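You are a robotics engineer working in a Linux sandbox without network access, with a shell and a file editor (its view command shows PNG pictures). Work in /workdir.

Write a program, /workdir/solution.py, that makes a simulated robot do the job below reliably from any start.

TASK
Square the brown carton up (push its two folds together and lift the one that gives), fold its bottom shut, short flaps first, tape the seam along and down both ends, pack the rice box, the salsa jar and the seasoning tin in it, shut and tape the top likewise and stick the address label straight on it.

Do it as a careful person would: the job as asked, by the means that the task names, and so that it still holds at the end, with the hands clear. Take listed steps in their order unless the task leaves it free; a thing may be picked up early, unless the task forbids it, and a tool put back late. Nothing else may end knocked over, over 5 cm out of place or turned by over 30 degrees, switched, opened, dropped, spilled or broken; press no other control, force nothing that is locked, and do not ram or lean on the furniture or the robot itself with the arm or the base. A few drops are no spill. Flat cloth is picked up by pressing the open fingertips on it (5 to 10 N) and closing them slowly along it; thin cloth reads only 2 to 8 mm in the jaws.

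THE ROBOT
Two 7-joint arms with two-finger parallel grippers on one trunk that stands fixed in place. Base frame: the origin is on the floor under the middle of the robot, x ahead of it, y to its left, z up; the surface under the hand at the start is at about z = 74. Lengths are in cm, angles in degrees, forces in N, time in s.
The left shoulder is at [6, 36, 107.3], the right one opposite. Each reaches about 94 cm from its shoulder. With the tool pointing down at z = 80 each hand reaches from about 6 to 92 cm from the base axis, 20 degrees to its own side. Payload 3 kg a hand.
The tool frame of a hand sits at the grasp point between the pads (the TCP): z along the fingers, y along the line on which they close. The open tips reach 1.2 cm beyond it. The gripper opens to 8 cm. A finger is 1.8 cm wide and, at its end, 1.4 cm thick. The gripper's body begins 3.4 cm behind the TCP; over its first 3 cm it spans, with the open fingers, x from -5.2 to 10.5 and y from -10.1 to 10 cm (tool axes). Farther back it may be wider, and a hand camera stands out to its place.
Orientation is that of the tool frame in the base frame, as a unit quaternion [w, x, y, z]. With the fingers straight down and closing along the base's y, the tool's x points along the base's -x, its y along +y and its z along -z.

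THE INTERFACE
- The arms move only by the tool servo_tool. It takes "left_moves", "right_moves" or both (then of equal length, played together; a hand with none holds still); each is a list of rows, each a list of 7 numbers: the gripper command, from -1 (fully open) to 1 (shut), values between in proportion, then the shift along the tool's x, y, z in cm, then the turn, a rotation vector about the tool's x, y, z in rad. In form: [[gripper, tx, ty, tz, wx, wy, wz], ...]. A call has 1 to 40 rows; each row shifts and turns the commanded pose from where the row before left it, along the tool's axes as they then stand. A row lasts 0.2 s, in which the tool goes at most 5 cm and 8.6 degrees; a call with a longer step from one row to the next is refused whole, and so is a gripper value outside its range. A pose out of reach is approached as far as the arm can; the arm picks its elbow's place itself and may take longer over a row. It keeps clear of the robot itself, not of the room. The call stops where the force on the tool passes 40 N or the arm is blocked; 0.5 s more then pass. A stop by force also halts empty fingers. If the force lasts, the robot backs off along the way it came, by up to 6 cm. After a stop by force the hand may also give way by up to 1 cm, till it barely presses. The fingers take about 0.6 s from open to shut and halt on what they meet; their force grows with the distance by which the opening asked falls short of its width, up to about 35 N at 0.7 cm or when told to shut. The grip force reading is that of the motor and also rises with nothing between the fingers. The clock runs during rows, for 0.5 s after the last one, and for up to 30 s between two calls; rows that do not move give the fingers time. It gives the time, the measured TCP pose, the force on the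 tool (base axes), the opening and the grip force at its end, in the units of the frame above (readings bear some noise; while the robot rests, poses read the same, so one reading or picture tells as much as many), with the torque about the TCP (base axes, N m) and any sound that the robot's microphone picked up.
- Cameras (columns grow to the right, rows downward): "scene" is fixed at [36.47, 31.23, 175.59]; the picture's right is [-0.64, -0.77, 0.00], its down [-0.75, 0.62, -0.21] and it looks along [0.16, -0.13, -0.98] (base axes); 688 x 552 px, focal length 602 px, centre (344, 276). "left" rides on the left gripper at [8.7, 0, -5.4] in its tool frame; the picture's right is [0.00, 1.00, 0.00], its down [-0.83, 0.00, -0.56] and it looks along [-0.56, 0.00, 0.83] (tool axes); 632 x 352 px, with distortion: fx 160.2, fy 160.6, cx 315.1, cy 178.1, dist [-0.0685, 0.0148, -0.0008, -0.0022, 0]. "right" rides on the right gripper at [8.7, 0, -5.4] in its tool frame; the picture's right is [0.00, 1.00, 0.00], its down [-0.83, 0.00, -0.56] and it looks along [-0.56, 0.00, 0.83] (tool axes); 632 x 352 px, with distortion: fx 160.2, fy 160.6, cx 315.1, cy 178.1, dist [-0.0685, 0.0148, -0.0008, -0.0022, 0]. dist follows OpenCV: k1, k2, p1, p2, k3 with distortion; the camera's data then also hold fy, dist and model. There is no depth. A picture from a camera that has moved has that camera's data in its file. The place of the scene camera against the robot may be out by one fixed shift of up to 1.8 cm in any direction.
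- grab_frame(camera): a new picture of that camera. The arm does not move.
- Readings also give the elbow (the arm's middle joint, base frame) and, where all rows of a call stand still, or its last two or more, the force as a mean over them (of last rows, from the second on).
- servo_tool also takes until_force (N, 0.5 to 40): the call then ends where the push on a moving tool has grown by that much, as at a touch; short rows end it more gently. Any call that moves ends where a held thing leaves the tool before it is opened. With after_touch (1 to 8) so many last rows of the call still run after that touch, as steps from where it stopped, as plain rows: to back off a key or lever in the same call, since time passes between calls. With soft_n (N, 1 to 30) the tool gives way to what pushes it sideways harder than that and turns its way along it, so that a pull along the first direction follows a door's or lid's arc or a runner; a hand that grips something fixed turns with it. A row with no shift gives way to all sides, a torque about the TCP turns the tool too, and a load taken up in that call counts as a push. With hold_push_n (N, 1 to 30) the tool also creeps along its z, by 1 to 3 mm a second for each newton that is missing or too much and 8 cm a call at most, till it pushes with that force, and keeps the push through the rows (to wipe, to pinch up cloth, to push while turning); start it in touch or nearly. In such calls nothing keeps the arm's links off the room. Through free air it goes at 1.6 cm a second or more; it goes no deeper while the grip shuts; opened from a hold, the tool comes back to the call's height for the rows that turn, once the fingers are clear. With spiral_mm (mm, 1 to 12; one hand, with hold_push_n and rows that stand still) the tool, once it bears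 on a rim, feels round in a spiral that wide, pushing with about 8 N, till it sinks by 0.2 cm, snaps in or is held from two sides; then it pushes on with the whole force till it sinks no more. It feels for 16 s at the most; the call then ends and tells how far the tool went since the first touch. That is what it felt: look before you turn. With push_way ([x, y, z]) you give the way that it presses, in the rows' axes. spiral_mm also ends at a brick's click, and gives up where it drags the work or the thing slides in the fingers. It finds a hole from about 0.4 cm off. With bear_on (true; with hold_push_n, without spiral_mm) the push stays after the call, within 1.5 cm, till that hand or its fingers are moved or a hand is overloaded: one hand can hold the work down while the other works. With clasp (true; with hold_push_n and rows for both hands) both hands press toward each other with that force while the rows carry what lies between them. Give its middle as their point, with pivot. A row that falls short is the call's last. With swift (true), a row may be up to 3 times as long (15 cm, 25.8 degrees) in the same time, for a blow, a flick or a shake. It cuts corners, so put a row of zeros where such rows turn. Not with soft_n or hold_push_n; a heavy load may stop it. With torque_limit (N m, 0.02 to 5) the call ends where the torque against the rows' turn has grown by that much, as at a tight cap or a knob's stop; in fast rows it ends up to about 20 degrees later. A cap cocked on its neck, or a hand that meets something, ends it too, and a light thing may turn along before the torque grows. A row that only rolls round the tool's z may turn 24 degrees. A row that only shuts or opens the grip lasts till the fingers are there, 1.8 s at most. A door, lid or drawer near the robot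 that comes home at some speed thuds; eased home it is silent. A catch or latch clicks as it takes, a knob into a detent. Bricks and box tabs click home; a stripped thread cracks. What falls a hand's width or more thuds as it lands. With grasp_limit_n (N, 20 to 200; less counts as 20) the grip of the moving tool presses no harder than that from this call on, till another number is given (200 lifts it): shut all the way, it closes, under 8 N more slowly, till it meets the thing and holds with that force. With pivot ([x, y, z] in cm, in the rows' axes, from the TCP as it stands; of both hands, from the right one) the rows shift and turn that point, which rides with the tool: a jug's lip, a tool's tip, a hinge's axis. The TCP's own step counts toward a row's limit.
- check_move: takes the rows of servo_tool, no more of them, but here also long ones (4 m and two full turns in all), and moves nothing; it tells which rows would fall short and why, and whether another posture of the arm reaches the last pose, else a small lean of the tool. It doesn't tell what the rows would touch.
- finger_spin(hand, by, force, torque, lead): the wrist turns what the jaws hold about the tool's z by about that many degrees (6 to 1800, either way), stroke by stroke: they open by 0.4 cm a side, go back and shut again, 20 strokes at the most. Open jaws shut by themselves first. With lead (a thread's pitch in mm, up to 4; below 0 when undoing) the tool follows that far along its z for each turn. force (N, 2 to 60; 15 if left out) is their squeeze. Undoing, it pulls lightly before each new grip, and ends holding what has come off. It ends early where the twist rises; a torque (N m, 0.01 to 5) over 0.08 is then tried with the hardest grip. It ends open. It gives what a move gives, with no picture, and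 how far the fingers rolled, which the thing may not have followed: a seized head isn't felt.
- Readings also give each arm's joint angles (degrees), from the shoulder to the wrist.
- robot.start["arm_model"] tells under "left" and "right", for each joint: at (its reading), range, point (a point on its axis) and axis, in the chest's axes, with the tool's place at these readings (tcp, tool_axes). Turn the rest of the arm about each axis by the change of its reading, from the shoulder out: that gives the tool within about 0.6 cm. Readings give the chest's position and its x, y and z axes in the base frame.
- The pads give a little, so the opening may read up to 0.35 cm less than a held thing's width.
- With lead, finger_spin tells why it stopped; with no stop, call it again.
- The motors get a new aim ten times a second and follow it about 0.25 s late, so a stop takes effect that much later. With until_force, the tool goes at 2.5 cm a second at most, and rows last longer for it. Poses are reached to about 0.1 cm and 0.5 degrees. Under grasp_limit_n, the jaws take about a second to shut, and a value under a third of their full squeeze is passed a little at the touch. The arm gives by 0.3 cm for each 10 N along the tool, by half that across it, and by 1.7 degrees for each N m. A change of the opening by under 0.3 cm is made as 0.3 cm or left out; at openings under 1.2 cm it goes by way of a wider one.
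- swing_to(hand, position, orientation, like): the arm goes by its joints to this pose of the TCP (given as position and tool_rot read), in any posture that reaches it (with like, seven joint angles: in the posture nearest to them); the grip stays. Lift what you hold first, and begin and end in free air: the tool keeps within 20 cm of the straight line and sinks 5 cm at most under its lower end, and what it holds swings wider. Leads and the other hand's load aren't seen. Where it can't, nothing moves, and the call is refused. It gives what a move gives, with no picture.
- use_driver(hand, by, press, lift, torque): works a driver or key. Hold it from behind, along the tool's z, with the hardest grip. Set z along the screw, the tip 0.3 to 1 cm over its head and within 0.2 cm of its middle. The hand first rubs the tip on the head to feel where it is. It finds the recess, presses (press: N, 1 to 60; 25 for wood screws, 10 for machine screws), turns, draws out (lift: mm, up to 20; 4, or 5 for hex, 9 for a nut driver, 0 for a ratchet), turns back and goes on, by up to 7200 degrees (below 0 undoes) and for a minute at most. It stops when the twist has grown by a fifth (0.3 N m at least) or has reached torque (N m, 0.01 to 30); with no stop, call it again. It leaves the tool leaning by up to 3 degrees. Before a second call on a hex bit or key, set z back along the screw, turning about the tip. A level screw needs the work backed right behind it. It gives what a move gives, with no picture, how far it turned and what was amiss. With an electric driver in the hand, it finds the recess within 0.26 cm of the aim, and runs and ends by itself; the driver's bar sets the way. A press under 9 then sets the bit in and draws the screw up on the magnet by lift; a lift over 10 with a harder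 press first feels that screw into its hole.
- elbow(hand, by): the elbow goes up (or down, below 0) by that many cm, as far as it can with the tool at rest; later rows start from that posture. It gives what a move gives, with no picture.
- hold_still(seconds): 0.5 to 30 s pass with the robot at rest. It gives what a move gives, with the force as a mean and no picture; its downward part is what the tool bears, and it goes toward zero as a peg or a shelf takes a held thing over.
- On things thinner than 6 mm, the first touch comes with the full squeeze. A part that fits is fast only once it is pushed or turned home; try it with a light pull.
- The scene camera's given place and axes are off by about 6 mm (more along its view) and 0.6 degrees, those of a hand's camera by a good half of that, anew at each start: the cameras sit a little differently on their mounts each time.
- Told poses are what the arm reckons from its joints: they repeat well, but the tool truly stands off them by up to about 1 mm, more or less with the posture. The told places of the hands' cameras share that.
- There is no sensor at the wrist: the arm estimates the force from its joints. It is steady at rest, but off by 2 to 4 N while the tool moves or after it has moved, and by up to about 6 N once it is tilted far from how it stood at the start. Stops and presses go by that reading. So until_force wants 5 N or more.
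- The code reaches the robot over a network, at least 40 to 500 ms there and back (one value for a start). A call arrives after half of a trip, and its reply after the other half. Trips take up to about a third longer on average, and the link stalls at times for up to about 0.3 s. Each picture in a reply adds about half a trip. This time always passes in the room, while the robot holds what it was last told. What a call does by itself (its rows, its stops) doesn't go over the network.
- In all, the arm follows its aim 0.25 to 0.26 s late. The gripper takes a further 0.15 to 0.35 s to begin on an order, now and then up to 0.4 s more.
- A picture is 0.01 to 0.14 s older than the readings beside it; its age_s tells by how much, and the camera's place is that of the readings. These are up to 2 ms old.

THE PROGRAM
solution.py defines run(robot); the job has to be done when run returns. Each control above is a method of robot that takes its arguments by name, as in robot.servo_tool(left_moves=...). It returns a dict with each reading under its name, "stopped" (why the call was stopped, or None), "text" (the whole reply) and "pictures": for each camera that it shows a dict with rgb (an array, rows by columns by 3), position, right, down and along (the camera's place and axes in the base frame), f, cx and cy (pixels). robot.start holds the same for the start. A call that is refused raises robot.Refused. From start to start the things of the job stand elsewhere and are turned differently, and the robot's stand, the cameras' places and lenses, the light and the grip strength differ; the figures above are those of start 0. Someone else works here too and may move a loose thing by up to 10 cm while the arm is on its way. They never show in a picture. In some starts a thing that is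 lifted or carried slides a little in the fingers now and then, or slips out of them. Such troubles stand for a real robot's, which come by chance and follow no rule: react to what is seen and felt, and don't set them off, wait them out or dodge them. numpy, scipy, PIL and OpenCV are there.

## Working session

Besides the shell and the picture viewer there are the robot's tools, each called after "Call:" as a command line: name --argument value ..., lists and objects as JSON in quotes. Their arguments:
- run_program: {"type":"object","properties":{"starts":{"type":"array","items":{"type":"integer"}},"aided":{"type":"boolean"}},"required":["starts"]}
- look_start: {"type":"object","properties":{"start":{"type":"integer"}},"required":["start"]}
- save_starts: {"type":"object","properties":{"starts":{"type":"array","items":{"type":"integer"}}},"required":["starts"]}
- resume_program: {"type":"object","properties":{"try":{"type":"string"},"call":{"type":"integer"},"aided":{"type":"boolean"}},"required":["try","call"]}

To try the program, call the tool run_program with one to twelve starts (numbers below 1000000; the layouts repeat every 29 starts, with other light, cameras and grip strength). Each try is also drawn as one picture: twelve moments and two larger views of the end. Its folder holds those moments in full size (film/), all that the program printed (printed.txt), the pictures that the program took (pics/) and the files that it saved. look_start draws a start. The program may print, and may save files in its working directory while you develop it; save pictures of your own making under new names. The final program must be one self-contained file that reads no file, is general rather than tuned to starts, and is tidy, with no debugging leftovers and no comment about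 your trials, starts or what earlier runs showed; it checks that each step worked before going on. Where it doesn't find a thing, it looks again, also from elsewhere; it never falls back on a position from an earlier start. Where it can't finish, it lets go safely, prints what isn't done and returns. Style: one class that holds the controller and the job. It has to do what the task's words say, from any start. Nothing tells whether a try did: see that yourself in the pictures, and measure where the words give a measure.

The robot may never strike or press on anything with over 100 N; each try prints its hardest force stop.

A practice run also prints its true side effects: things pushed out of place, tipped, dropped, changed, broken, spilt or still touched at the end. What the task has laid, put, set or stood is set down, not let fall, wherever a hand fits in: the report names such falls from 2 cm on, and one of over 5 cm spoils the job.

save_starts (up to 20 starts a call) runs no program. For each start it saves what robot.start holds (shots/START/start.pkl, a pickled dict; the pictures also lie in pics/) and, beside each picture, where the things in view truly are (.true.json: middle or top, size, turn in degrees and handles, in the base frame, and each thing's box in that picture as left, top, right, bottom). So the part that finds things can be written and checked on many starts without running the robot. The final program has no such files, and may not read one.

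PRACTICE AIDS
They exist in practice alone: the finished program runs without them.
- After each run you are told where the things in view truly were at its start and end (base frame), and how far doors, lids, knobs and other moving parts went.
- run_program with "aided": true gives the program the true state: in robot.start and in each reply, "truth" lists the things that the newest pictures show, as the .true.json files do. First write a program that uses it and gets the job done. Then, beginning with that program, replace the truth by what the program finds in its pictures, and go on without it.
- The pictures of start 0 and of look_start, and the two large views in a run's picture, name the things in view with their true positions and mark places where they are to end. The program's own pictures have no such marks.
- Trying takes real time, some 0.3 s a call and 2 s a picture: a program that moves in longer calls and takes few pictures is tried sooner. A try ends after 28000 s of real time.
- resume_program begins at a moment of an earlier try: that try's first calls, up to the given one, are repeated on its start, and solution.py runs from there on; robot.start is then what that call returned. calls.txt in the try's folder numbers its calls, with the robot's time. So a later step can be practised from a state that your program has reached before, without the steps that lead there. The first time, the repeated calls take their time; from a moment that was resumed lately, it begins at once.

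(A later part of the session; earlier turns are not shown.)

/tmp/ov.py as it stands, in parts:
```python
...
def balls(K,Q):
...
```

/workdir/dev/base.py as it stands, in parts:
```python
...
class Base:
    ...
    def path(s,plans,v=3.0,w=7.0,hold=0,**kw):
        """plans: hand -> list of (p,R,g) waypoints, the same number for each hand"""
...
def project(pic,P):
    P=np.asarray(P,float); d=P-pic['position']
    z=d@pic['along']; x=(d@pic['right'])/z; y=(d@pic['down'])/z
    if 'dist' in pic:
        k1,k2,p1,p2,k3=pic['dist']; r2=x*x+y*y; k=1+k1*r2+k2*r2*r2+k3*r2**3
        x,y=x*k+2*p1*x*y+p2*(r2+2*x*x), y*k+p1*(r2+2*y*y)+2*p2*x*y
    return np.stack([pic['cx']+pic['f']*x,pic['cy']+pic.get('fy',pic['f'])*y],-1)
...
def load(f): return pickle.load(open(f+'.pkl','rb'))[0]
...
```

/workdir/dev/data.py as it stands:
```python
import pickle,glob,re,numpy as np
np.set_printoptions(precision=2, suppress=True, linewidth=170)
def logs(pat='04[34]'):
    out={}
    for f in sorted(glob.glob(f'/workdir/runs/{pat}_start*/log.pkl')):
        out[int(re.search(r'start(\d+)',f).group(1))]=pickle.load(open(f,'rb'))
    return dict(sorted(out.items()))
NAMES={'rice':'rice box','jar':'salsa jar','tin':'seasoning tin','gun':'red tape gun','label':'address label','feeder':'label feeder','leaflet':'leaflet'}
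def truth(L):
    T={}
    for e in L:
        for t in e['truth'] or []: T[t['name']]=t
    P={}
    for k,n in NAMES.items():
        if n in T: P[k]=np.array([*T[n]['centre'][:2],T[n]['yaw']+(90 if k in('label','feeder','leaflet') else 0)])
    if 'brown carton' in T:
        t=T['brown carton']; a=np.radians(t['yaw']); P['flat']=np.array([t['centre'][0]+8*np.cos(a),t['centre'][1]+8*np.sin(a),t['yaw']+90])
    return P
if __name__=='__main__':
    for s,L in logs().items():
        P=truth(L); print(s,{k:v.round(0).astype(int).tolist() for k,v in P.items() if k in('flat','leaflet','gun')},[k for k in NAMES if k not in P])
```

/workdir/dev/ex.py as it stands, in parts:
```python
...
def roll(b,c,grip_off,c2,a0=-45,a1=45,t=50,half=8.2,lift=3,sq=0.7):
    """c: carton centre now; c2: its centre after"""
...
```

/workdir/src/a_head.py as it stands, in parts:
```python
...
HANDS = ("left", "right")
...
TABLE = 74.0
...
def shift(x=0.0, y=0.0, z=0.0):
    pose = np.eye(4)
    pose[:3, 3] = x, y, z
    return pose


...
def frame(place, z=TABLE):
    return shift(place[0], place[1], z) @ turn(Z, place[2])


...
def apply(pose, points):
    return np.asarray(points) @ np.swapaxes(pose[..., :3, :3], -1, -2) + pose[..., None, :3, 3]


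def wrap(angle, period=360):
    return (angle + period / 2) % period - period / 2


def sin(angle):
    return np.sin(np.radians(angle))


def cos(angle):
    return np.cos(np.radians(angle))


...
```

View /tmp/m.png

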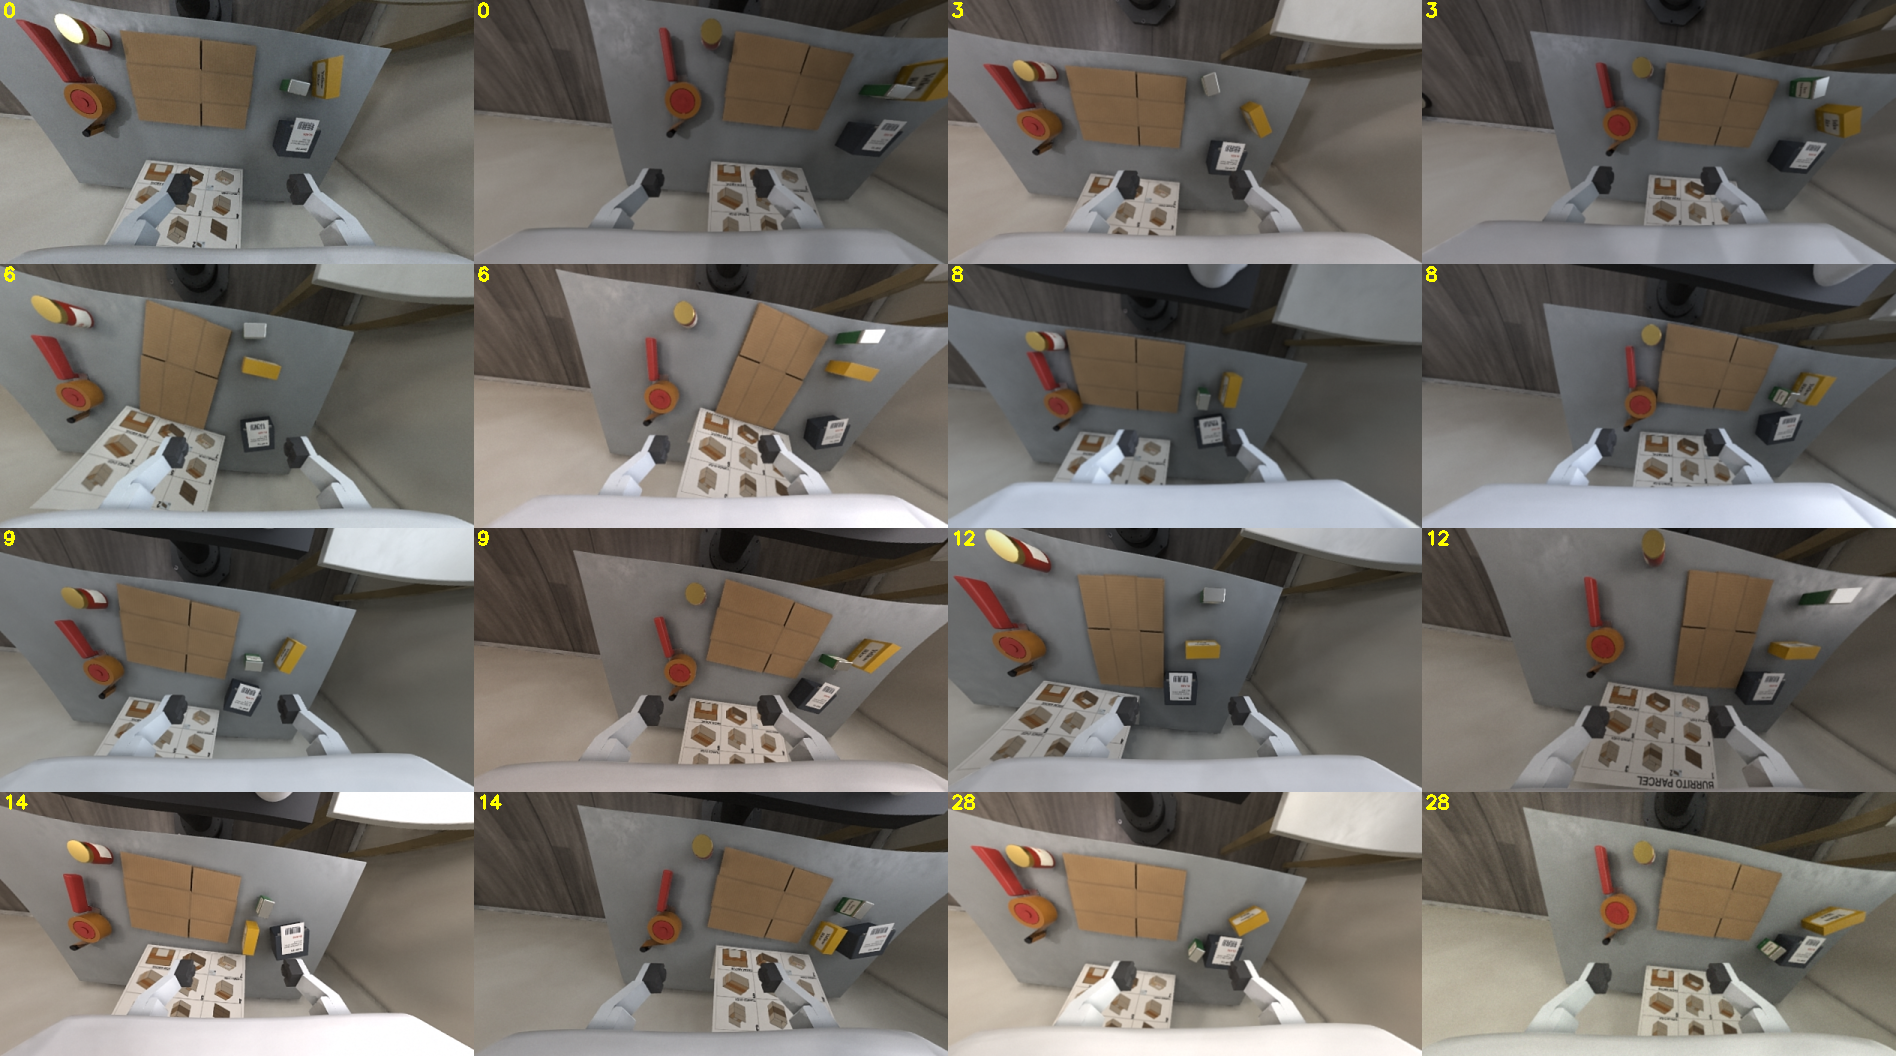

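```bash
cd /workdir; python - <<'E'
import sys; sys.path.insert(0,'dev')
from data import *
from base import project,Rot,cv2
import pickle
rows=[]
for i in range(29):
    s=pickle.load(open(f'shots/{i}/start.pkl','rb'))
    for h in('left','right'):
        p=s['pictures'][h]; R=Rot.from_quat(np.roll(s[h+'_tool_rot'],-1)).as_matrix()
        a=R.T@p['along']; rows.append([*(R.T@(np.array(p['position'])-s[h+'_position'])),np.degrees(np.arctan2(-a[0],a[2])),p['f'],p['dist'][0],*p['rgb'].shape[:2]])
rows=np.array(rows); print(rows.min(0),rows.max(0),sep='\n')
D=logs()
def pts(c,lo,hi,n=400):
    u=np.random.uniform(lo,hi,(n,3)); a=np.radians(c[2]); return np.c_[c[0]+u[:,0]*np.cos(a)-u[:,1]*np.sin(a),c[1]+u[:,0]*np.sin(a)+u[:,1]*np.cos(a),74+u[:,2]]
REG={'carton':('flat',(-11,-17,1),(11,17,1)),'rice':('rice',(-4,-1,7.2),(4,1,7.2)),'lid':('jar',(-1.3,-1.3,7),(1.3,1.3,7)),'tintop':('tin',(-2,-.8,7.4),(2,.8,7.4)),
'handle':('gun',(-13,-2,5),(-5,-1.4,5)),'roll':('gun',(7.3,0,5.4),(8,1.8,5.4)),'hub':('gun',(2,-.5,5.6),(5,2.3,5.6)),'label':('label',(-5,-3.3,7.5),(5,3.3,7.5)),'feeder':('label',(6.4,-4,7.5),(8,4,7.5))}
out={k:[] for k in REG}; W=[]
for s,L in D.items():
    P=truth(L)
    for e in L:
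        if e['cam']=='scene' or e['tag'] in'SB': continue
        pic=e['pic']; im=pic['rgb'].astype(float)
        def samp(q):
            uv=project(pic,q); d=q-pic['position']; ok=(d@pic['along']>0.45*np.linalg.norm(d,axis=1))&(uv[:,0]>0)&(uv[:,0]<631)&(uv[:,1]>0)&(uv[:,1]<205); uv=uv[ok].round().astype(int); return im[uv[:,1],uv[:,0]]
        t=samp(pts((*pic['position'][:2],0),(-40,-40,0),(40,40,0),6000)); 
        sat=1-t.min(1)/np.maximum(t.max(1),1); t=t[(sat<.25)&(t.mean(1)>60)]; w=np.median(t,0); W.append(w)
        for k,(n,lo,hi) in REG.items():
            if e['tag']!='A' and NAMES.get(n,'?') not in e['tag']: continue
            c=samp(pts(P[n],lo,hi))
            if len(c)>200:
                c=(np.percentile(c,75,axis=0) if k=='label' else np.median(c,0))/w; h=cv2.cvtColor(c.astype(np.float32)[None,None],cv2.COLOR_RGB2HSV)[0,0]; h[0]=(h[0]+90)%360-90; out[k].append(h)
print('table',np.percentile(W,[0,10,50,90,100],axis=0).round(0).tolist())
for k,v in out.items(): v=np.array(v); print(k,len(v),*[np.percentile(v[:,i],[0,10,50,90,100]) for i in range(3)])
E
```

```text
[  8.48  -0.16  -5.43  34.09 160.2   -0.07 352.   632.  ]
[  8.82   0.16  -5.33  34.32 160.2   -0.07 352.   632.  ]
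table [[72.0, 75.0, 74.0], [82.0, 84.0, 83.0], [98.0, 98.0, 96.0], [114.0, 113.0, 113.0], [138.0, 136.0, 134.0]]
carton 28 [29.05 29.34 30.5  32.04 33.54] [0.4  0.41 0.42 0.44 0.44] [0.98 1.04 1.14 1.23 1.27]
rice 53 [39.41 39.85 40.89 42.19 43.14] [0.62 0.68 0.76 0.8  0.81] [0.95 1.39 1.56 1.73 1.85]
lid 63 [-88.25  40.33  42.49  43.95  47.23] [0.02 0.5  0.55 0.57 0.58] [0.87 0.98 1.18 1.71 2.68]
tintop 56 [-52.78   9.68  37.74  92.92 248.97] [0.   0.02 0.06 0.11 0.12] [0.87 1.04 1.26 1.75 2.29]
handle 61 [-7.96  0.92  2.65  3.49  9.78] [0.03 0.25 0.68 0.71 0.72] [1.02 1.12 1.23 1.36 1.59]
roll 36 [10.06 16.53 27.27 29.19 29.54] [0.6  0.62 0.68 0.71 0.75] [1.03 1.05 1.17 1.35 1.47]
hub 41 [2.   2.3  3.18 3.7  4.09] [0.63 0.65 0.68 0.71 0.71] [1.08 1.14 1.2  1.38 1.45]
label 35 [-81.18 -58.3    2.08 237.8  263.39] [0.   0.01 0.02 0.04 0.07] [1.33 1.73 1.91 2.04 2.14]
feeder 16 [209.77 214.84 222.98 225.55 229.83] [0.1  0.11 0.13 0.15 0.16] [0.38 0.52 0.57 0.61 0.61]
```

```bash
cd /workdir; python - <<'E'
import sys; sys.path.insert(0,'dev')
from data import *
D=logs()
for s,L in D.items():
    for e in L:
        if e['tag']=='A':
            p=e['pic']; T=e['pose'][e['cam']]; R=T[:3,:3]; a=R.T@p['along']
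            print(s,e['cam'][0],R.T@(np.array(p['position'])-T[:3,3]),round(np.degrees(np.arctan2(-a[0],a[2])),1),p['f'],p['cx'],p['cy'],p['dist'][:2],end=' | ' if e['cam']=='left' else '\n')
E
```

```text
0 l [ 8.62  0.01 -5.39] 34.2 160.2 315.1 178.1 [-0.07  0.01] | 0 r [ 8.74  0.1  -5.41] 34.3 160.2 315.1 178.1 [-0.07  0.01]
1 l [ 8.63  0.   -5.4 ] 34.1 160.2 315.1 178.1 [-0.07  0.01] | 1 r [ 8.76  0.11 -5.38] 34.3 160.2 315.1 178.1 [-0.07  0.01]
2 l [ 8.58 -0.02 -5.35] 34.3 160.2 315.1 178.1 [-0.07  0.01] | 2 r [ 8.65  0.12 -5.39] 34.1 160.2 315.1 178.1 [-0.07  0.01]
3 l [ 8.67 -0.03 -5.38] 34.3 160.2 315.1 178.1 [-0.07  0.01] | 3 r [ 8.6   0.04 -5.38] 34.3 160.2 315.1 178.1 [-0.07  0.01]
4 l [ 8.71 -0.05 -5.38] 34.2 160.2 315.1 178.1 [-0.07  0.01] | 4 r [ 8.59 -0.11 -5.43] 34.2 160.2 315.1 178.1 [-0.07  0.01]
5 l [ 8.63 -0.03 -5.38] 34.2 160.2 315.1 178.1 [-0.07  0.01] | 5 r [ 8.56  0.1  -5.42] 34.1 160.2 315.1 178.1 [-0.07  0.01]
6 l [ 8.63  0.03 -5.38] 34.2 160.2 315.1 178.1 [-0.07  0.01] | 6 r [ 8.81  0.04 -5.47] 34.3 160.2 315.1 178.1 [-0.07  0.01]
7 l [ 8.64 -0.02 -5.41] 34.3 160.2 315.1 178.1 [-0.07  0.01] | 7 r [ 8.5   0.   -5.42] 34.2 160.2 315.1 178.1 [-0.07  0.01]
8 l [ 8.69  0.02 -5.41] 34.2 160.2 315.1 178.1 [-0.07  0.01] | 8 r [ 8.49 -0.13 -5.39] 34.4 160.2 315.1 178.1 [-0.07  0.01]
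9 l [ 8.62  0.02 -5.37] 34.2 160.2 315.1 178.1 [-0.07  0.01] | 9 r [ 8.67  0.04 -5.41] 34.2 160.2 315.1 178.1 [-0.07  0.01]
10 l [ 8.68 -0.04 -5.38] 34.2 160.2 315.1 178.1 [-0.07  0.01] | 10 r [ 8.51 -0.04 -5.42] 34.1 160.2 315.1 178.1 [-0.07  0.01]
12 l [ 8.65  0.03 -5.38] 34.3 160.2 315.1 178.1 [-0.07  0.01] | 12 r [ 8.71  0.1  -5.34] 34.2 160.2 315.1 178.1 [-0.07  0.01]
13 l [ 8.66  0.03 -5.44] 34.2 160.2 315.1 178.1 [-0.07  0.01] | 13 r [ 8.72  0.25 -5.38] 34.2 160.2 315.1 178.1 [-0.07  0.01]
14 l [ 8.72 -0.   -5.39] 34.2 160.2 315.1 178.1 [-0.07  0.01] | 14 r [ 8.83 -0.03 -5.39] 34.1 160.2 315.1 178.1 [-0.07  0.01]
15 l [ 8.55  0.11 -5.37] 34.1 160.2 315.1 178.1 [-0.07  0.01] | 15 r [ 8.77  0.12 -5.34] 34.2 160.2 315.1 178.1 [-0.07  0.01]
28 l [ 8.61  0.09 -5.35] 34.3 160.2 315.1 178.1 [-0.07  0.01] | 28 r [ 8.82 -0.03 -5.32] 34.3 160.2 315.1 178.1 [-0.07  0.01]
```

```bash
cd /workdir; python - <<'E'
import sys; sys.path.insert(0,'dev')
from data import *
from base import project,cv2
import itertools
D=logs('044'); ims=[]
for s,i in ((0,0),(6,0),(8,1),(12,1),(14,1),(9,0)):
    e=[e for e in D[s] if e['tag']=='A'][i]; T=e['pose'][e['cam']]; S=4
    im=cv2.resize(e['pic']['rgb'][200:330,190:440,::-1],None,fx=S,fy=S,interpolation=cv2.INTER_CUBIC)
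    for sg in(1,-1):
        for p in itertools.product((-.9,.9),(4*sg,5.4*sg),(1.2,-0.8)):
            uv=project(e['pic'],T[:3,:3]@p+T[:3,3]); cv2.circle(im,tuple(((uv-(190,200)+.5)*S).astype(int)),2,(0,0,255) if p[2]>0 else (0,255,0),-1)
    ims.append(im[:400])
cv2.imwrite('/tmp/m.png',np.vstack([np.hstack(ims[i:i+2]) for i in range(0,6,2)]))
E
```

```text
(no output)
```

View /tmp/m.png

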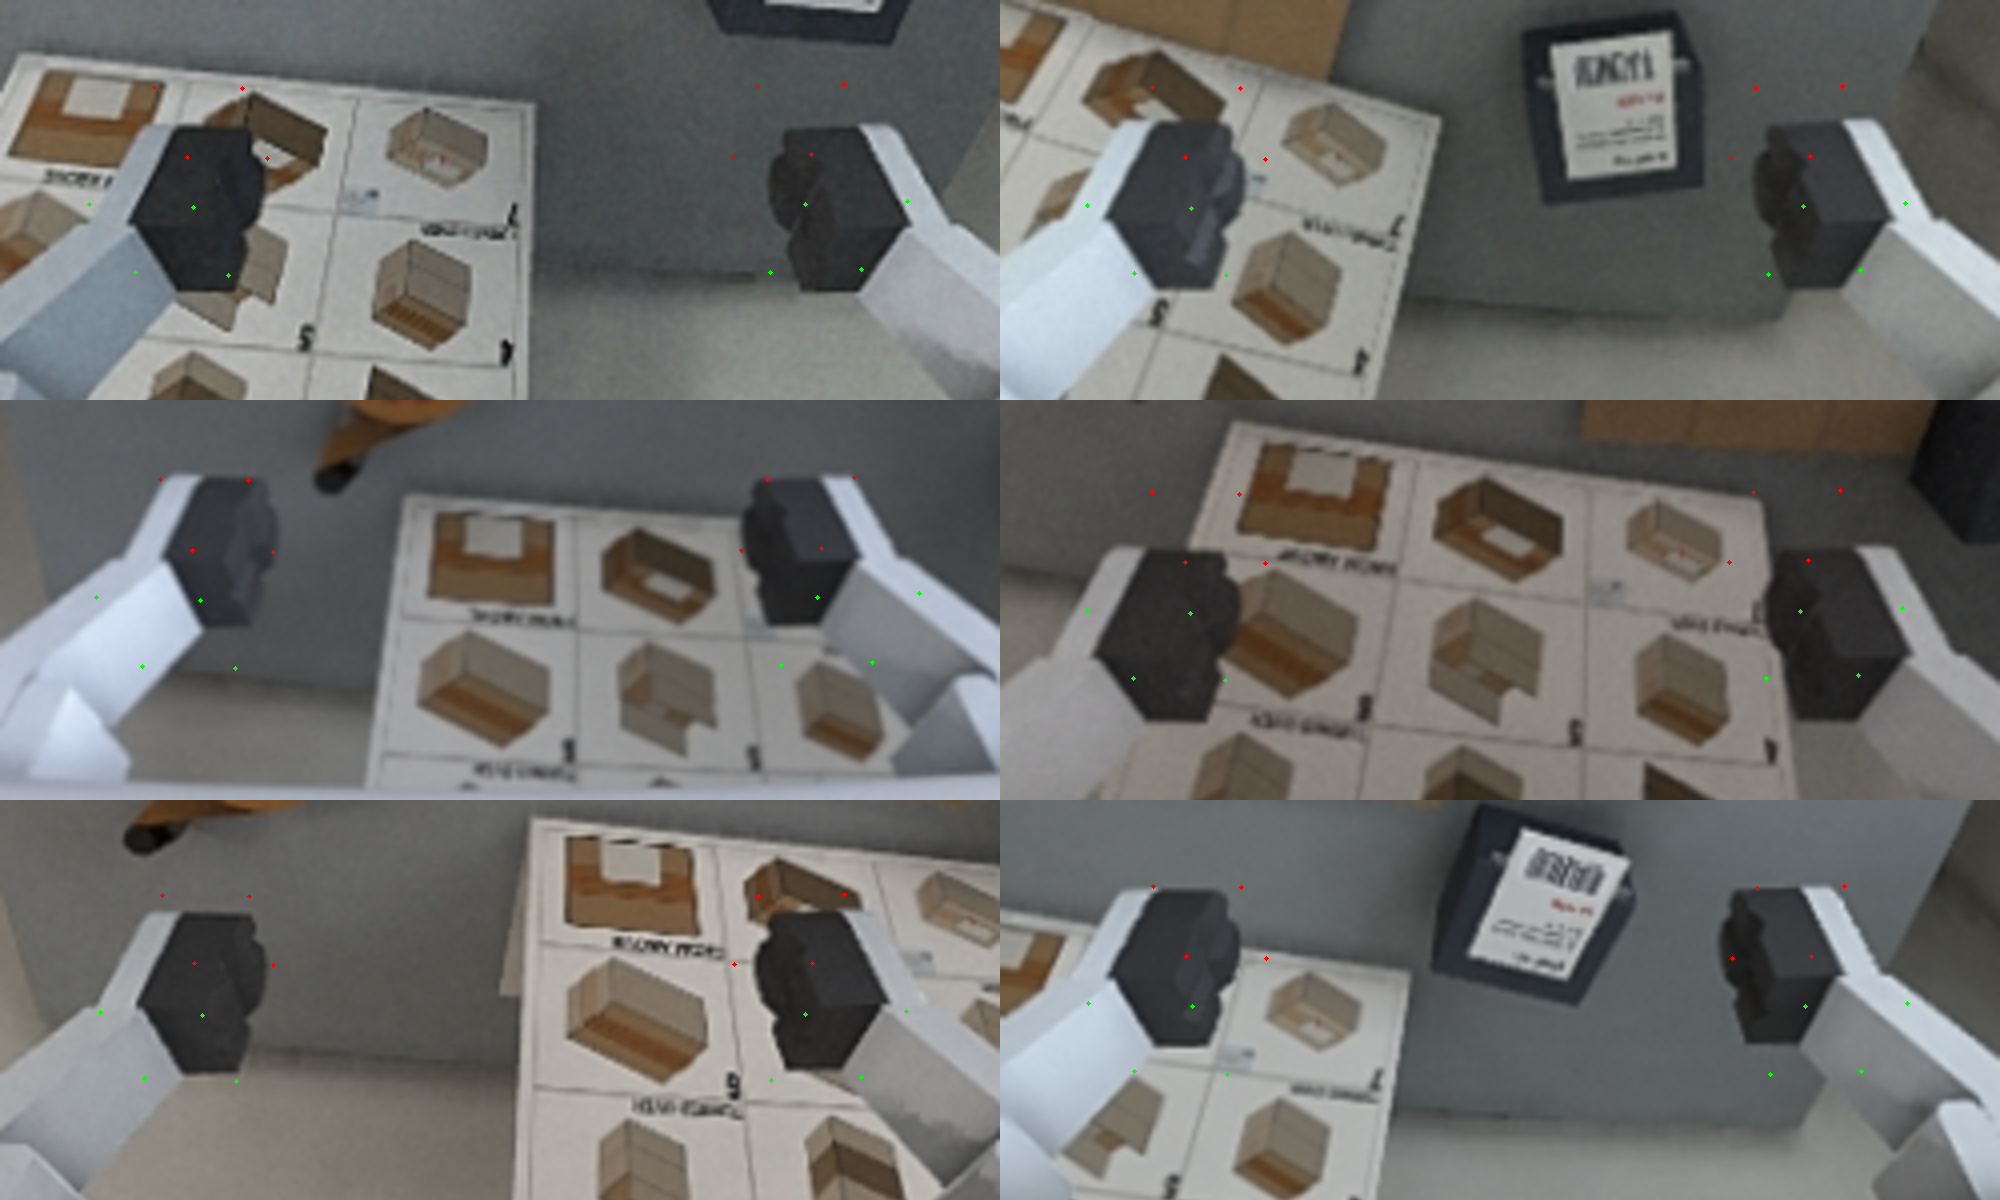

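```bash
cd /workdir; cat > src/b_sight.py <<'E'


def project(view, points):
    """The pixels at which a view shows points."""
    local = apply(np.linalg.inv(view["eye"]), np.reshape(points, (-1, 3)))
    x, y = np.clip(local[:, :2] / np.maximum(local[:, 2:], 1e-3), -2.6, 2.6).T
    k1, k2, p1, p2, k3 = view["dist"]
    r2 = x * x + y * y
    gain = 1 + r2 * (k1 + r2 * (k2 + r2 * k3))
    u = view["cx"] + view["f"] * (x * gain + 2 * p1 * x * y + p2 * (r2 + 2 * x * x))
    v = view["cy"] + view["fy"] * (y * gain + 2 * p2 * x * y + p1 * (r2 + 2 * y * y))
    return np.stack([u, v], -1).reshape(np.shape(points)[:-1] + (2,)).astype(np.float32)


def sample(image, pixels):
    return cv2.remap(image, pixels, None, cv2.INTER_LINEAR)


def rays(view, pixels):
    lens = np.array([[view["f"], 0, view["cx"]], [0, view["fy"], view["cy"]], [0, 0, 1]])
    flat = cv2.undistortPoints(np.float64(pixels).reshape(-1, 1, 2), lens, np.float64(view["dist"]))[:, 0]
    out = np.c_[flat, np.ones(len(flat))] @ view["eye"][:3, :3].T
    return (out / np.linalg.norm(out, axis=1, keepdims=True)).reshape(np.shape(pixels)[:-1] + (3,))


def level(view, points, z):
    """Where the lines of sight to points cross the height z."""
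    eye = view["eye"][:3, 3]
    return eye[:2] + (points[:, :2] - eye[:2]) * (z - eye[2]) / np.minimum(points[:, 2:] - eye[2], -1e-3)


def make_view(picture, correction=(0, 0, 0)):
    eye = shift(*np.add(picture["position"], correction))
    eye[:3, :3] = np.column_stack([picture["right"], picture["down"], picture["along"]])
    return dict(picture, eye=eye, rgb=np.float32(picture["rgb"]))


def mount_error(picture, tool):
    """How far a hand's camera sits from its told place, by where the open fingers' dark pads end."""
    view = make_view(picture)
    light = np.log(cv2.GaussianBlur(view["rgb"].mean(2), (0, 0), 0.8) + 20)
    corners = np.array(PAD_EDGE)
    shares = np.linspace(0.1, 0.9, 9)[:, None, None]
    edge = (corners[:-1] + shares * np.diff(corners, axis=0)).reshape(-1, 3)
    edge = np.r_[edge, edge * (1, -1, 1)]
    outward = np.float32(np.sign(edge[:, 1:2]) * (1.6, 0))
    best = np.zeros(3)
    for step in (0.1, 0.02):
        errors = best + step * np.array(list(itertools.product(range(-11, 12), repeat=3)))
        pixels = project(view, apply(tool, edge - errors[:, None]))
        contrast = sample(light, pixels + outward) - sample(light, pixels - outward)
        best = errors[np.argmax(np.tanh(contrast / 0.7).sum(1))]
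    return best


def prepare_view(view, balls):
    """Mark what the robot hides, and scale the colours so that the table's grey becomes 1."""
    height, width = view["rgb"].shape[:2]
    sight = rays(view, np.dstack(np.meshgrid(np.arange(1.5, width, 4), np.arange(1.5, height, 4))))
    towards = balls[:, :3] - view["eye"][:3, 3]
    spare = (towards ** 2).sum(1) - (balls[:, 3] + 0.4) ** 2
    hidden = (sight @ towards[spare > 4].T > np.sqrt(spare[spare > 4])).any(-1) | (sight[..., 2] > -0.3)
    view["seen"] = cv2.resize(np.float32(~hidden), (width, height))
    colours = cv2.resize(view["rgb"], hidden.shape[::-1], interpolation=cv2.INTER_AREA)
    greys = colours[~hidden & (sight[..., 2] < -0.6)]
    greys = greys[(greys.min(1) > 0.78 * greys.max(1)) & (greys.mean(1) > 55)]
    if len(greys) > 50:
        view["rgb"] = view["rgb"] / np.float32(np.median(greys, 0))
    return view


def evidence(rgb, colour):
    """How well each pixel has a named colour, from -1 to 1."""
    hue, saturation, value = cv2.split(cv2.cvtColor(rgb, cv2.COLOR_RGB2HSV))
    hues, saturations, values = COLOURS[colour]
    margins = [(saturation - saturations[0]) / 0.1, (saturations[1] - saturation) / 0.1,
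               (value - values[0]) / 0.2, (values[1] - value) / 0.15]
    if hues:
        margins.append((np.ptp(hues) / 2 - np.abs(wrap(hue - np.mean(hues)))) / 4)
    return np.float32(np.clip(np.min(margins, 0), -1, 1))


def outlines(view, model, place, z):
    pose = frame(place)
    return [level(view, apply(pose, points), z) for _, points in model]


def matcher(views, model, near, reach, scale):
    """A function that tells how well a model at a place near this one matches the views.

    Each view is laid out flat at the model's top, with `scale` pixels to the cm. The model is painted
    on it part by part, with a rim round it that should have none of its colours.
    """
    z = TABLE + max(points[:, 2].max() for _, points in model)
    sheets = []
    for view in views:
        cover = np.concatenate([np.concatenate(outlines(view, model, np.add(near, (0, 0, yaw)), z))
                                for yaw in np.linspace(-reach[1], reach[1], 13)])
        low, high = cover.min(0) - reach[0] - 1, cover.max(0) + reach[0] + 1
        xs, ys = np.meshgrid(*(np.arange(a, min(b, a + 120), 1 / scale) for a, b in zip(low, high)))
        pixels = project(view, np.dstack([xs, ys, np.full_like(xs, z)]))
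        rgb, seen = sample(view["rgb"], pixels), sample(view["seen"], pixels)
        maps = {colour: evidence(rgb, colour) * seen for colour, _ in model}
        rim = -np.max([maps[colour] for colour in maps if colour not in LIKE_THE_TABLE], 0)
        weight = 1 / np.sum((view["eye"][:3, 3] - (near[0], near[1], z)) ** 2)
        sheets.append((view, low, weight, seen, [rim] + [maps[colour] for colour, _ in model]))

    def match(place):
        """For the rim and for each part: the evidence in it, the area that is seen, and its whole area."""
        totals = np.zeros((len(model) + 1, 3))
        for view, low, weight, seen, maps in sheets:
            canvas = np.zeros(seen.shape, np.uint8)
            hulls = [cv2.convexHull(np.int32(np.round((outline - low) * scale * 16)))
                     for outline in outlines(view, model, place, z)]
            cv2.polylines(canvas, hulls, True, 1, int(2 * RIM * scale), shift=4)
            for index, hull in enumerate(hulls):
                cv2.fillConvexPoly(canvas, hull, index + 2, shift=4)
            for index, values in enumerate(maps):
                mask = cv2.compare(canvas, index + 1, cv2.CMP_EQ)
                area = weight * cv2.countNonZero(mask)
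                totals[index] += area * cv2.mean(values, mask)[0], area * cv2.mean(seen, mask)[0], area
        return totals

    return match


def climb(score, place, steps, rounds):
    """Go uphill from a place, with steps that are halved so many times."""
    place, steps, best = np.array(place, float), np.array(steps, float), score(place)
    for _ in range(rounds):
        for _ in range(8):
            start = best
            for move in np.r_[np.diag(steps), -np.diag(steps)]:
                value = score(place + move) if move.any() else best
                if value > best:
                    place, best = place + move, value
            if best == start:
                break
        steps /= 2
    return place


def fit(views, name, near, yaws=(0,), fine=True):
    """Fit a thing's model to the views from a place and turns of it: the place, and its merit up to 1."""
    model = MODELS[name]
    size = np.ptp(np.concatenate([points for _, points in model])[:, :2], axis=0).max()
    lever = 0 if name == "jar" else 115 / size
    stages = [(3 + size / 6, 180 if len(yaws) > 1 else 20, 2 + 16 / size, 0.6 + size / 30, 3)]
    if fine:
        stages.append((1.5, 8, 4 + 60 / size, 0.3, 4))
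    for reach, swing, scale, step, rounds in stages:
        match = matcher(views, model, near, (reach, swing), scale)

        def score(place):
            totals = match(place).sum(0)
            return totals[0] / (totals[2] + 1e-9)

        starts = sorted((np.add(near, (0, 0, yaw)) for yaw in yaws), key=score)[-2:]
        near = max((climb(score, start, (step, step, step * lever), rounds) for start in starts), key=score)
        yaws = (0,)
    totals = match(near)
    rim, body = totals[0], totals[1:].sum(0)
    parts = totals[1:, 0] / (totals[1:, 1] + 0.03 * body[2] + 1e-9)
    merit = (rim[0] / (rim[1] + 1e-9) + body[0] / (body[1] + 1e-9) + parts.min()) / 3
    return np.array([near[0], near[1], wrap(near[2])]), merit * min(1, 2.5 * body[1] / (body[2] + 1e-9))


def search(views, name, centre, radius):
    """Fit a thing from each patch of its first part's colour within a radius: the best place and merit."""
    colour, points = MODELS[name][0]
    middle = points.mean(0)
    expected = cv2.contourArea(cv2.convexHull(np.float32(points[:, :2])))
    xs, ys = np.meshgrid(*(np.arange(c - radius, c + radius, 0.4) for c in centre[:2]))
    spots = []
    for view in views:
        pixels = project(view, np.dstack([xs, ys, np.full_like(xs, TABLE + middle[2])]))
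        mask = evidence(sample(view["rgb"], pixels), colour) * sample(view["seen"], pixels) > 0
        mask = cv2.morphologyEx(np.uint8(mask), cv2.MORPH_CLOSE, np.ones((3, 3), np.uint8))
        _, _, stats, centres = cv2.connectedComponentsWithStats(mask)
        for area, spot in zip(0.16 * stats[1:, 4] / expected, (xs[0, 0], ys[0, 0]) + 0.4 * centres[1:]):
            if 0.12 < area < 6:
                spots.append((abs(np.log(area)), spot))
    tried, found = [], []
    for _, spot in sorted(spots, key=lambda item: item[0]):
        if len(tried) < 14 and all(np.linalg.norm(spot - other) > 2 for other in tried):
            tried.append(spot)
            found.append(fit(views, name, (*spot, 0), YAWS.get(name, range(0, 360, 20)), False))
    if not found:
        return None, -1
    return fit(views, name, max(found, key=lambda item: item[1])[0])
E
cat > /tmp/cal.py <<'E'
import sys; sys.path.insert(0,'/workdir/dev')
from data import *
exec(open('/workdir/src/a_head.py').read()); exec(open('/workdir/src/b_sight.py').read())
P=[]
for i in range(29):
    s=pickle.load(open(f'/workdir/shots/{i}/start.pkl','rb'))
    for h in HANDS:
        T=shift(*s[h+'_position']); T[:3,:3]=Rotation.from_quat(np.roll(s[h+'_tool_rot'],-1)).as_matrix(); P.append((s['pictures'][h],T))
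PAD_EDGE=[(0.87,5.0,0.9),(0.87,5.0,-0.9),(-0.87,5.0,-0.9)]
E=np.array([mount_error(*p) for p in P]); print(E.mean(0),E.std(0),np.abs(E).max(0))
ims=[]
for (pic,T),e in list(zip(P,E))[:12]:
    S=5; im=cv2.resize(pic['rgb'][205:295,210:420,::-1],None,fx=S*.6,fy=S*.6,interpolation=cv2.INTER_CUBIC)
    for sg in(1,-1):
        uv=project(make_view(pic),apply(T,np.array(PAD_EDGE)*(1,sg,1)-e)); cv2.polylines(im,[np.int32((uv-(210,205)+.5)*S*.6)],False,(0,0,255))
    ims.append(im)
cv2.imwrite('/tmp/m.png',np.vstack([np.hstack(ims[i:i+3]) for i in range(0,12,3)]))
E
python /tmp/cal.py
```

```text
[ 0.11  0.01 -0.46] [0.26 0.23 0.43] [0.54 0.56 1.28]
```

View /tmp/m.png

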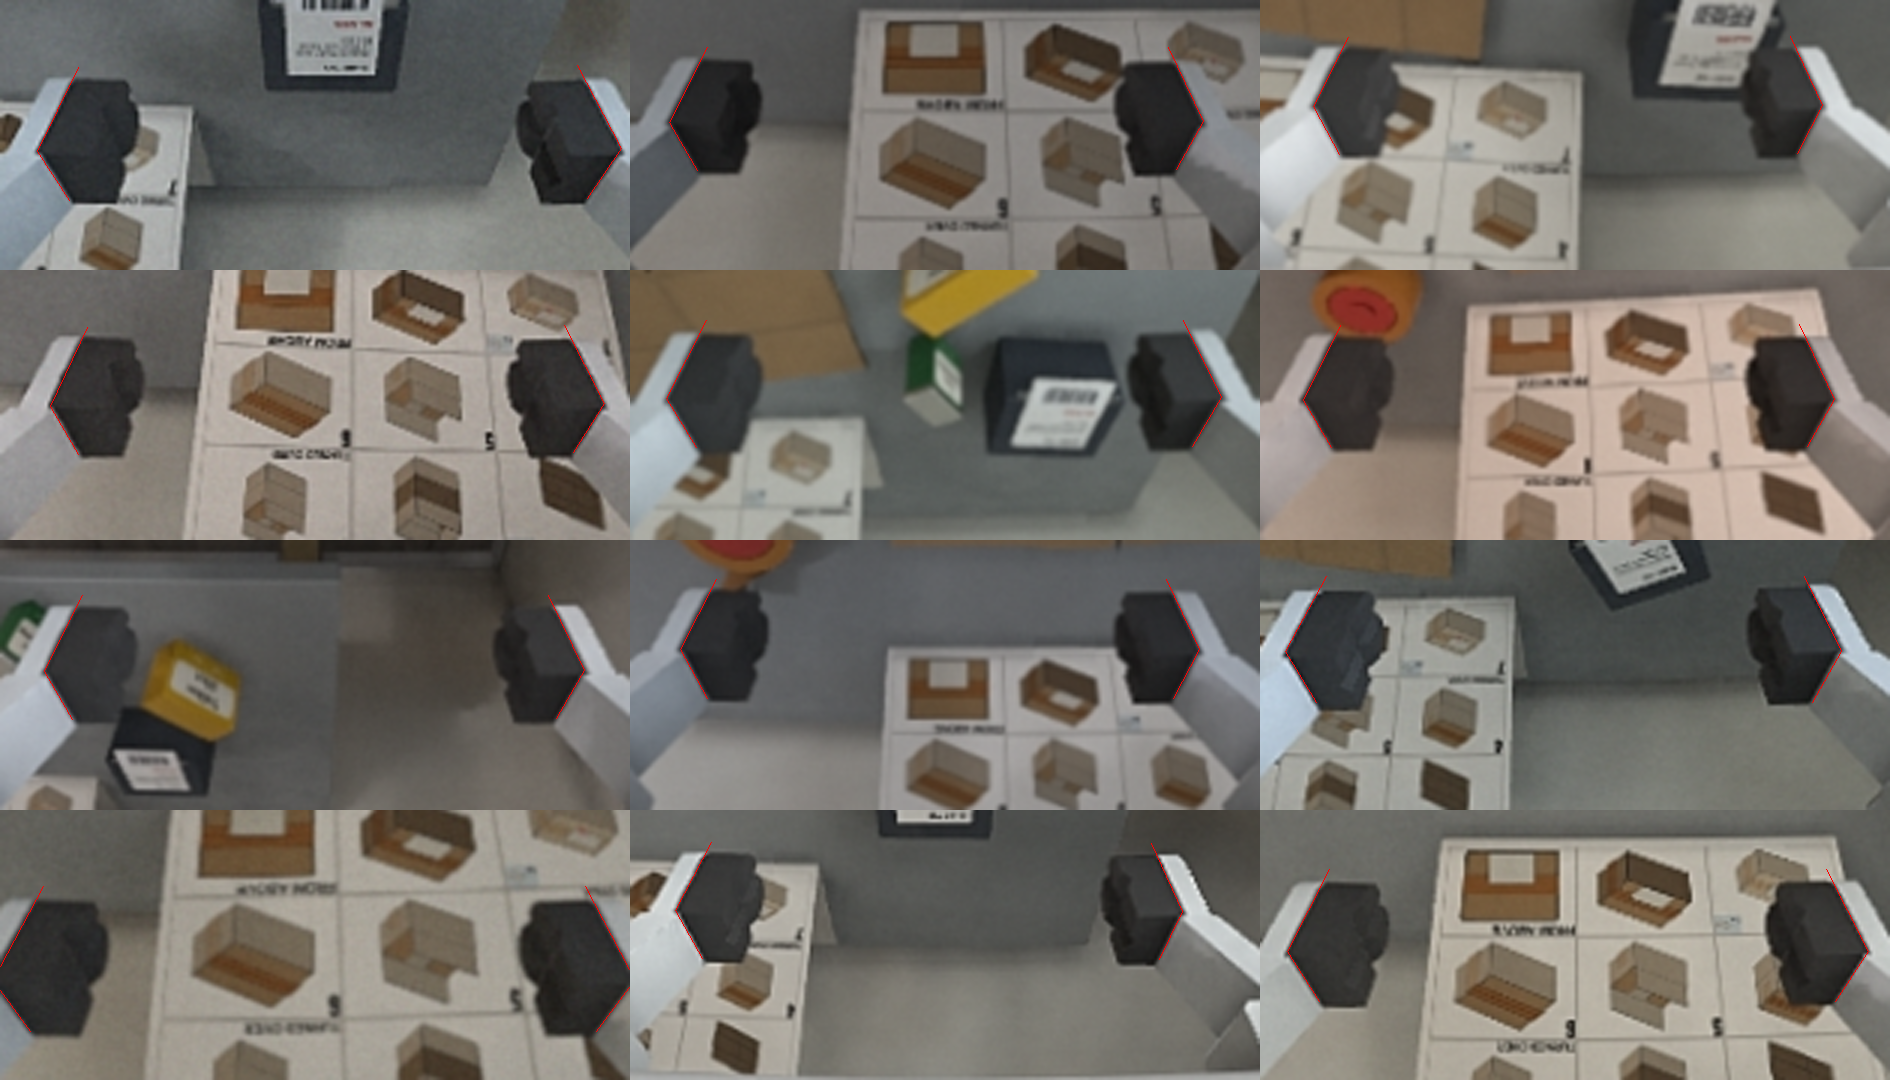

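```bash
cd /workdir; cat > src/a_models.py <<'E'


def box(xs, ys, zs):
    return np.array(list(itertools.product(xs, ys, zs)), float)


def drum(x, y, radius, zs):
    return np.array([(x + radius * cos(a), y + radius * sin(a), z) for a in range(0, 360, 15) for z in zs])


def both_ways(half):
    return -half, half


LONG, WIDE = 11.65, 8.2             # from the carton's middle to the hinges of its short and long flaps
WALL, FLAP = 10.1, 8.05             # the height of its walls and of its flaps
SKIN = 0.15                         # its outer faces lie this far outside the hinges
PAD_EDGE = [(0.76, 5.0, 0.95), (0.76, 5.0, -0.44), (-0.98, 5.0, -0.44)]     # of the open finger at +y
RIM = 0.8

# Hue (or None), saturation and brightness of each colour, where the table's grey has brightness 1.
COLOURS = {"brown": ((15, 38), (0.24, 0.9), (0.2, 9)), "yellow": ((35, 55), (0.45, 2), (0.3, 9)),
           "gold": ((33, 58), (0.28, 2), (0.3, 9)), "red": ((-18, 14), (0.36, 2), (0.2, 9)),
           "orange": ((16, 36), (0.45, 2), (0.3, 9)), "green": ((85, 175), (0.22, 2), (-1, 9)),
           "white": (None, (-1, 0.25), (1.3, 9)), "dark": (None, (-1, 0.45), (-1, 0.72)),
           "grey": (None, (-1, 0.22), (0.7, 9))}
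LIKE_THE_TABLE = ("grey",)

# A model is a list of coloured convex parts, each in front of those before it.
MODELS = {
    "flat": [("brown", box(both_ways(13.1), both_ways(19.5), (0.3, 0.9)))],
    "rice": [("yellow", box(both_ways(5.25), both_ways(2.0), (0, 7.2)))],
    "jar": [("red", drum(0, 0, 2.7, (0, 5.8))), ("gold", drum(0, 0, 2.6, (6.0, 7.0)))],
    "tin": [("green", box(both_ways(2.8), both_ways(1.7), (0, 7.0))),
            ("grey", box(both_ways(2.8), both_ways(1.7), (7.0, 7.4)))],
    "gun": [("red", box((-15.35, -2.4), (-2.8, -0.6), (1.3, 4.5))), ("orange", drum(3.6, 0.9, 5.3, (0.5, 5.3))),
            ("red", drum(3.6, 0.9, 3.2, (5.4,)))],
    "label": [("dark", box((-3.3, 8.5), both_ways(6.0), (0, 7.4))),
              ("white", box(both_ways(5.7), both_ways(3.8), (7.5,)))],
    "leaflet": [("white", np.r_[box((-9.6,), both_ways(21), (0,)), box((3,), both_ways(21), (26.5,))])],
}
YAWS = {"jar": (0,), "flat": range(0, 180, 15), "rice": range(0, 180, 20), "tin": range(0, 180, 30)}
E
cat > dev/see.py <<'E'
import sys; sys.path.insert(0,'/workdir/dev')
from data import *
for f in ('a_head','a_models','b_sight'): exec(open(f'/workdir/src/{f}.py').read())
def views(L,tag,cal=True):
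    out=[]
    for e in L:
        if e['tag']==tag and e['cam']!='scene':
            h=e['cam']; T=e['pose'][h]
            f=[x for x in L if x['cam']==h][0]
            if 'err' not in f: f['err']=mount_error(f['pic'],f['pose'][h])
            out.append(prepare_view(make_view(e['pic'],T[:3,:3]@f['err']*cal),np.r_[e['balls']['left'],e['balls']['right']]))
    return out
def overlay(view,name,place,half=10,S=16,ev=None,z=None):
    model=MODELS[name]; z=z or TABLE+max(p[:,2].max() for _,p in model)
    c=np.concatenate(outlines(view,model,place,z)); c=(c.min(0)+c.max(0))/2
    xs,ys=np.meshgrid(c[0]+np.arange(-half,half,1/S),c[1]+np.arange(-half,half,1/S))
    px=project(view,np.dstack([xs,ys,np.full_like(xs,z)])); rgb=sample(view['rgb'],px); seen=sample(view['seen'],px)
    im=np.uint8(np.clip(rgb[:,:,::-1]*120*(.6+.4*seen[...,None]),0,255))
    if ev: im=np.uint8(127+127*evidence(rgb,ev)*seen)[...,None].repeat(3,2)
    im=np.ascontiguousarray(im)
    for o in outlines(view,model,place,z): cv2.polylines(im,[cv2.convexHull(np.int32((o-c+half)*S*16))],True,(255,255,0),1,shift=4)
    return im[::-1]
def grid(ims,cols,f='/tmp/m.png'):
    H=max(i.shape[0] for i in ims); W=max(i.shape[1] for i in ims)
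    ims=[np.pad(i,((0,H-i.shape[0]),(0,W-i.shape[1]),(0,0))) for i in ims]
    while len(ims)%cols: ims.append(ims[0]*0)
    cv2.imwrite(f,np.vstack([np.hstack(ims[i:i+cols]) for i in range(0,len(ims),cols)]))
E
python - <<'E'
import sys; sys.path.insert(0,'dev')
from see import *
D=logs(); ims=[]
for s in (1,6,9,14):
    L=D[s]; P=truth(L)
    for k,half in(('rice',9),('jar',6),('tin',6),('label',11),('gun',18)):
        ims.append(overlay(views(L,NAMES[k])[0],k,P[k],half,160/half))
    ims.append(overlay(views(L,'A')[0],'leaflet',P['leaflet'],32,5,z=82))
grid(ims,6)
E
```

```text
(no output)
```

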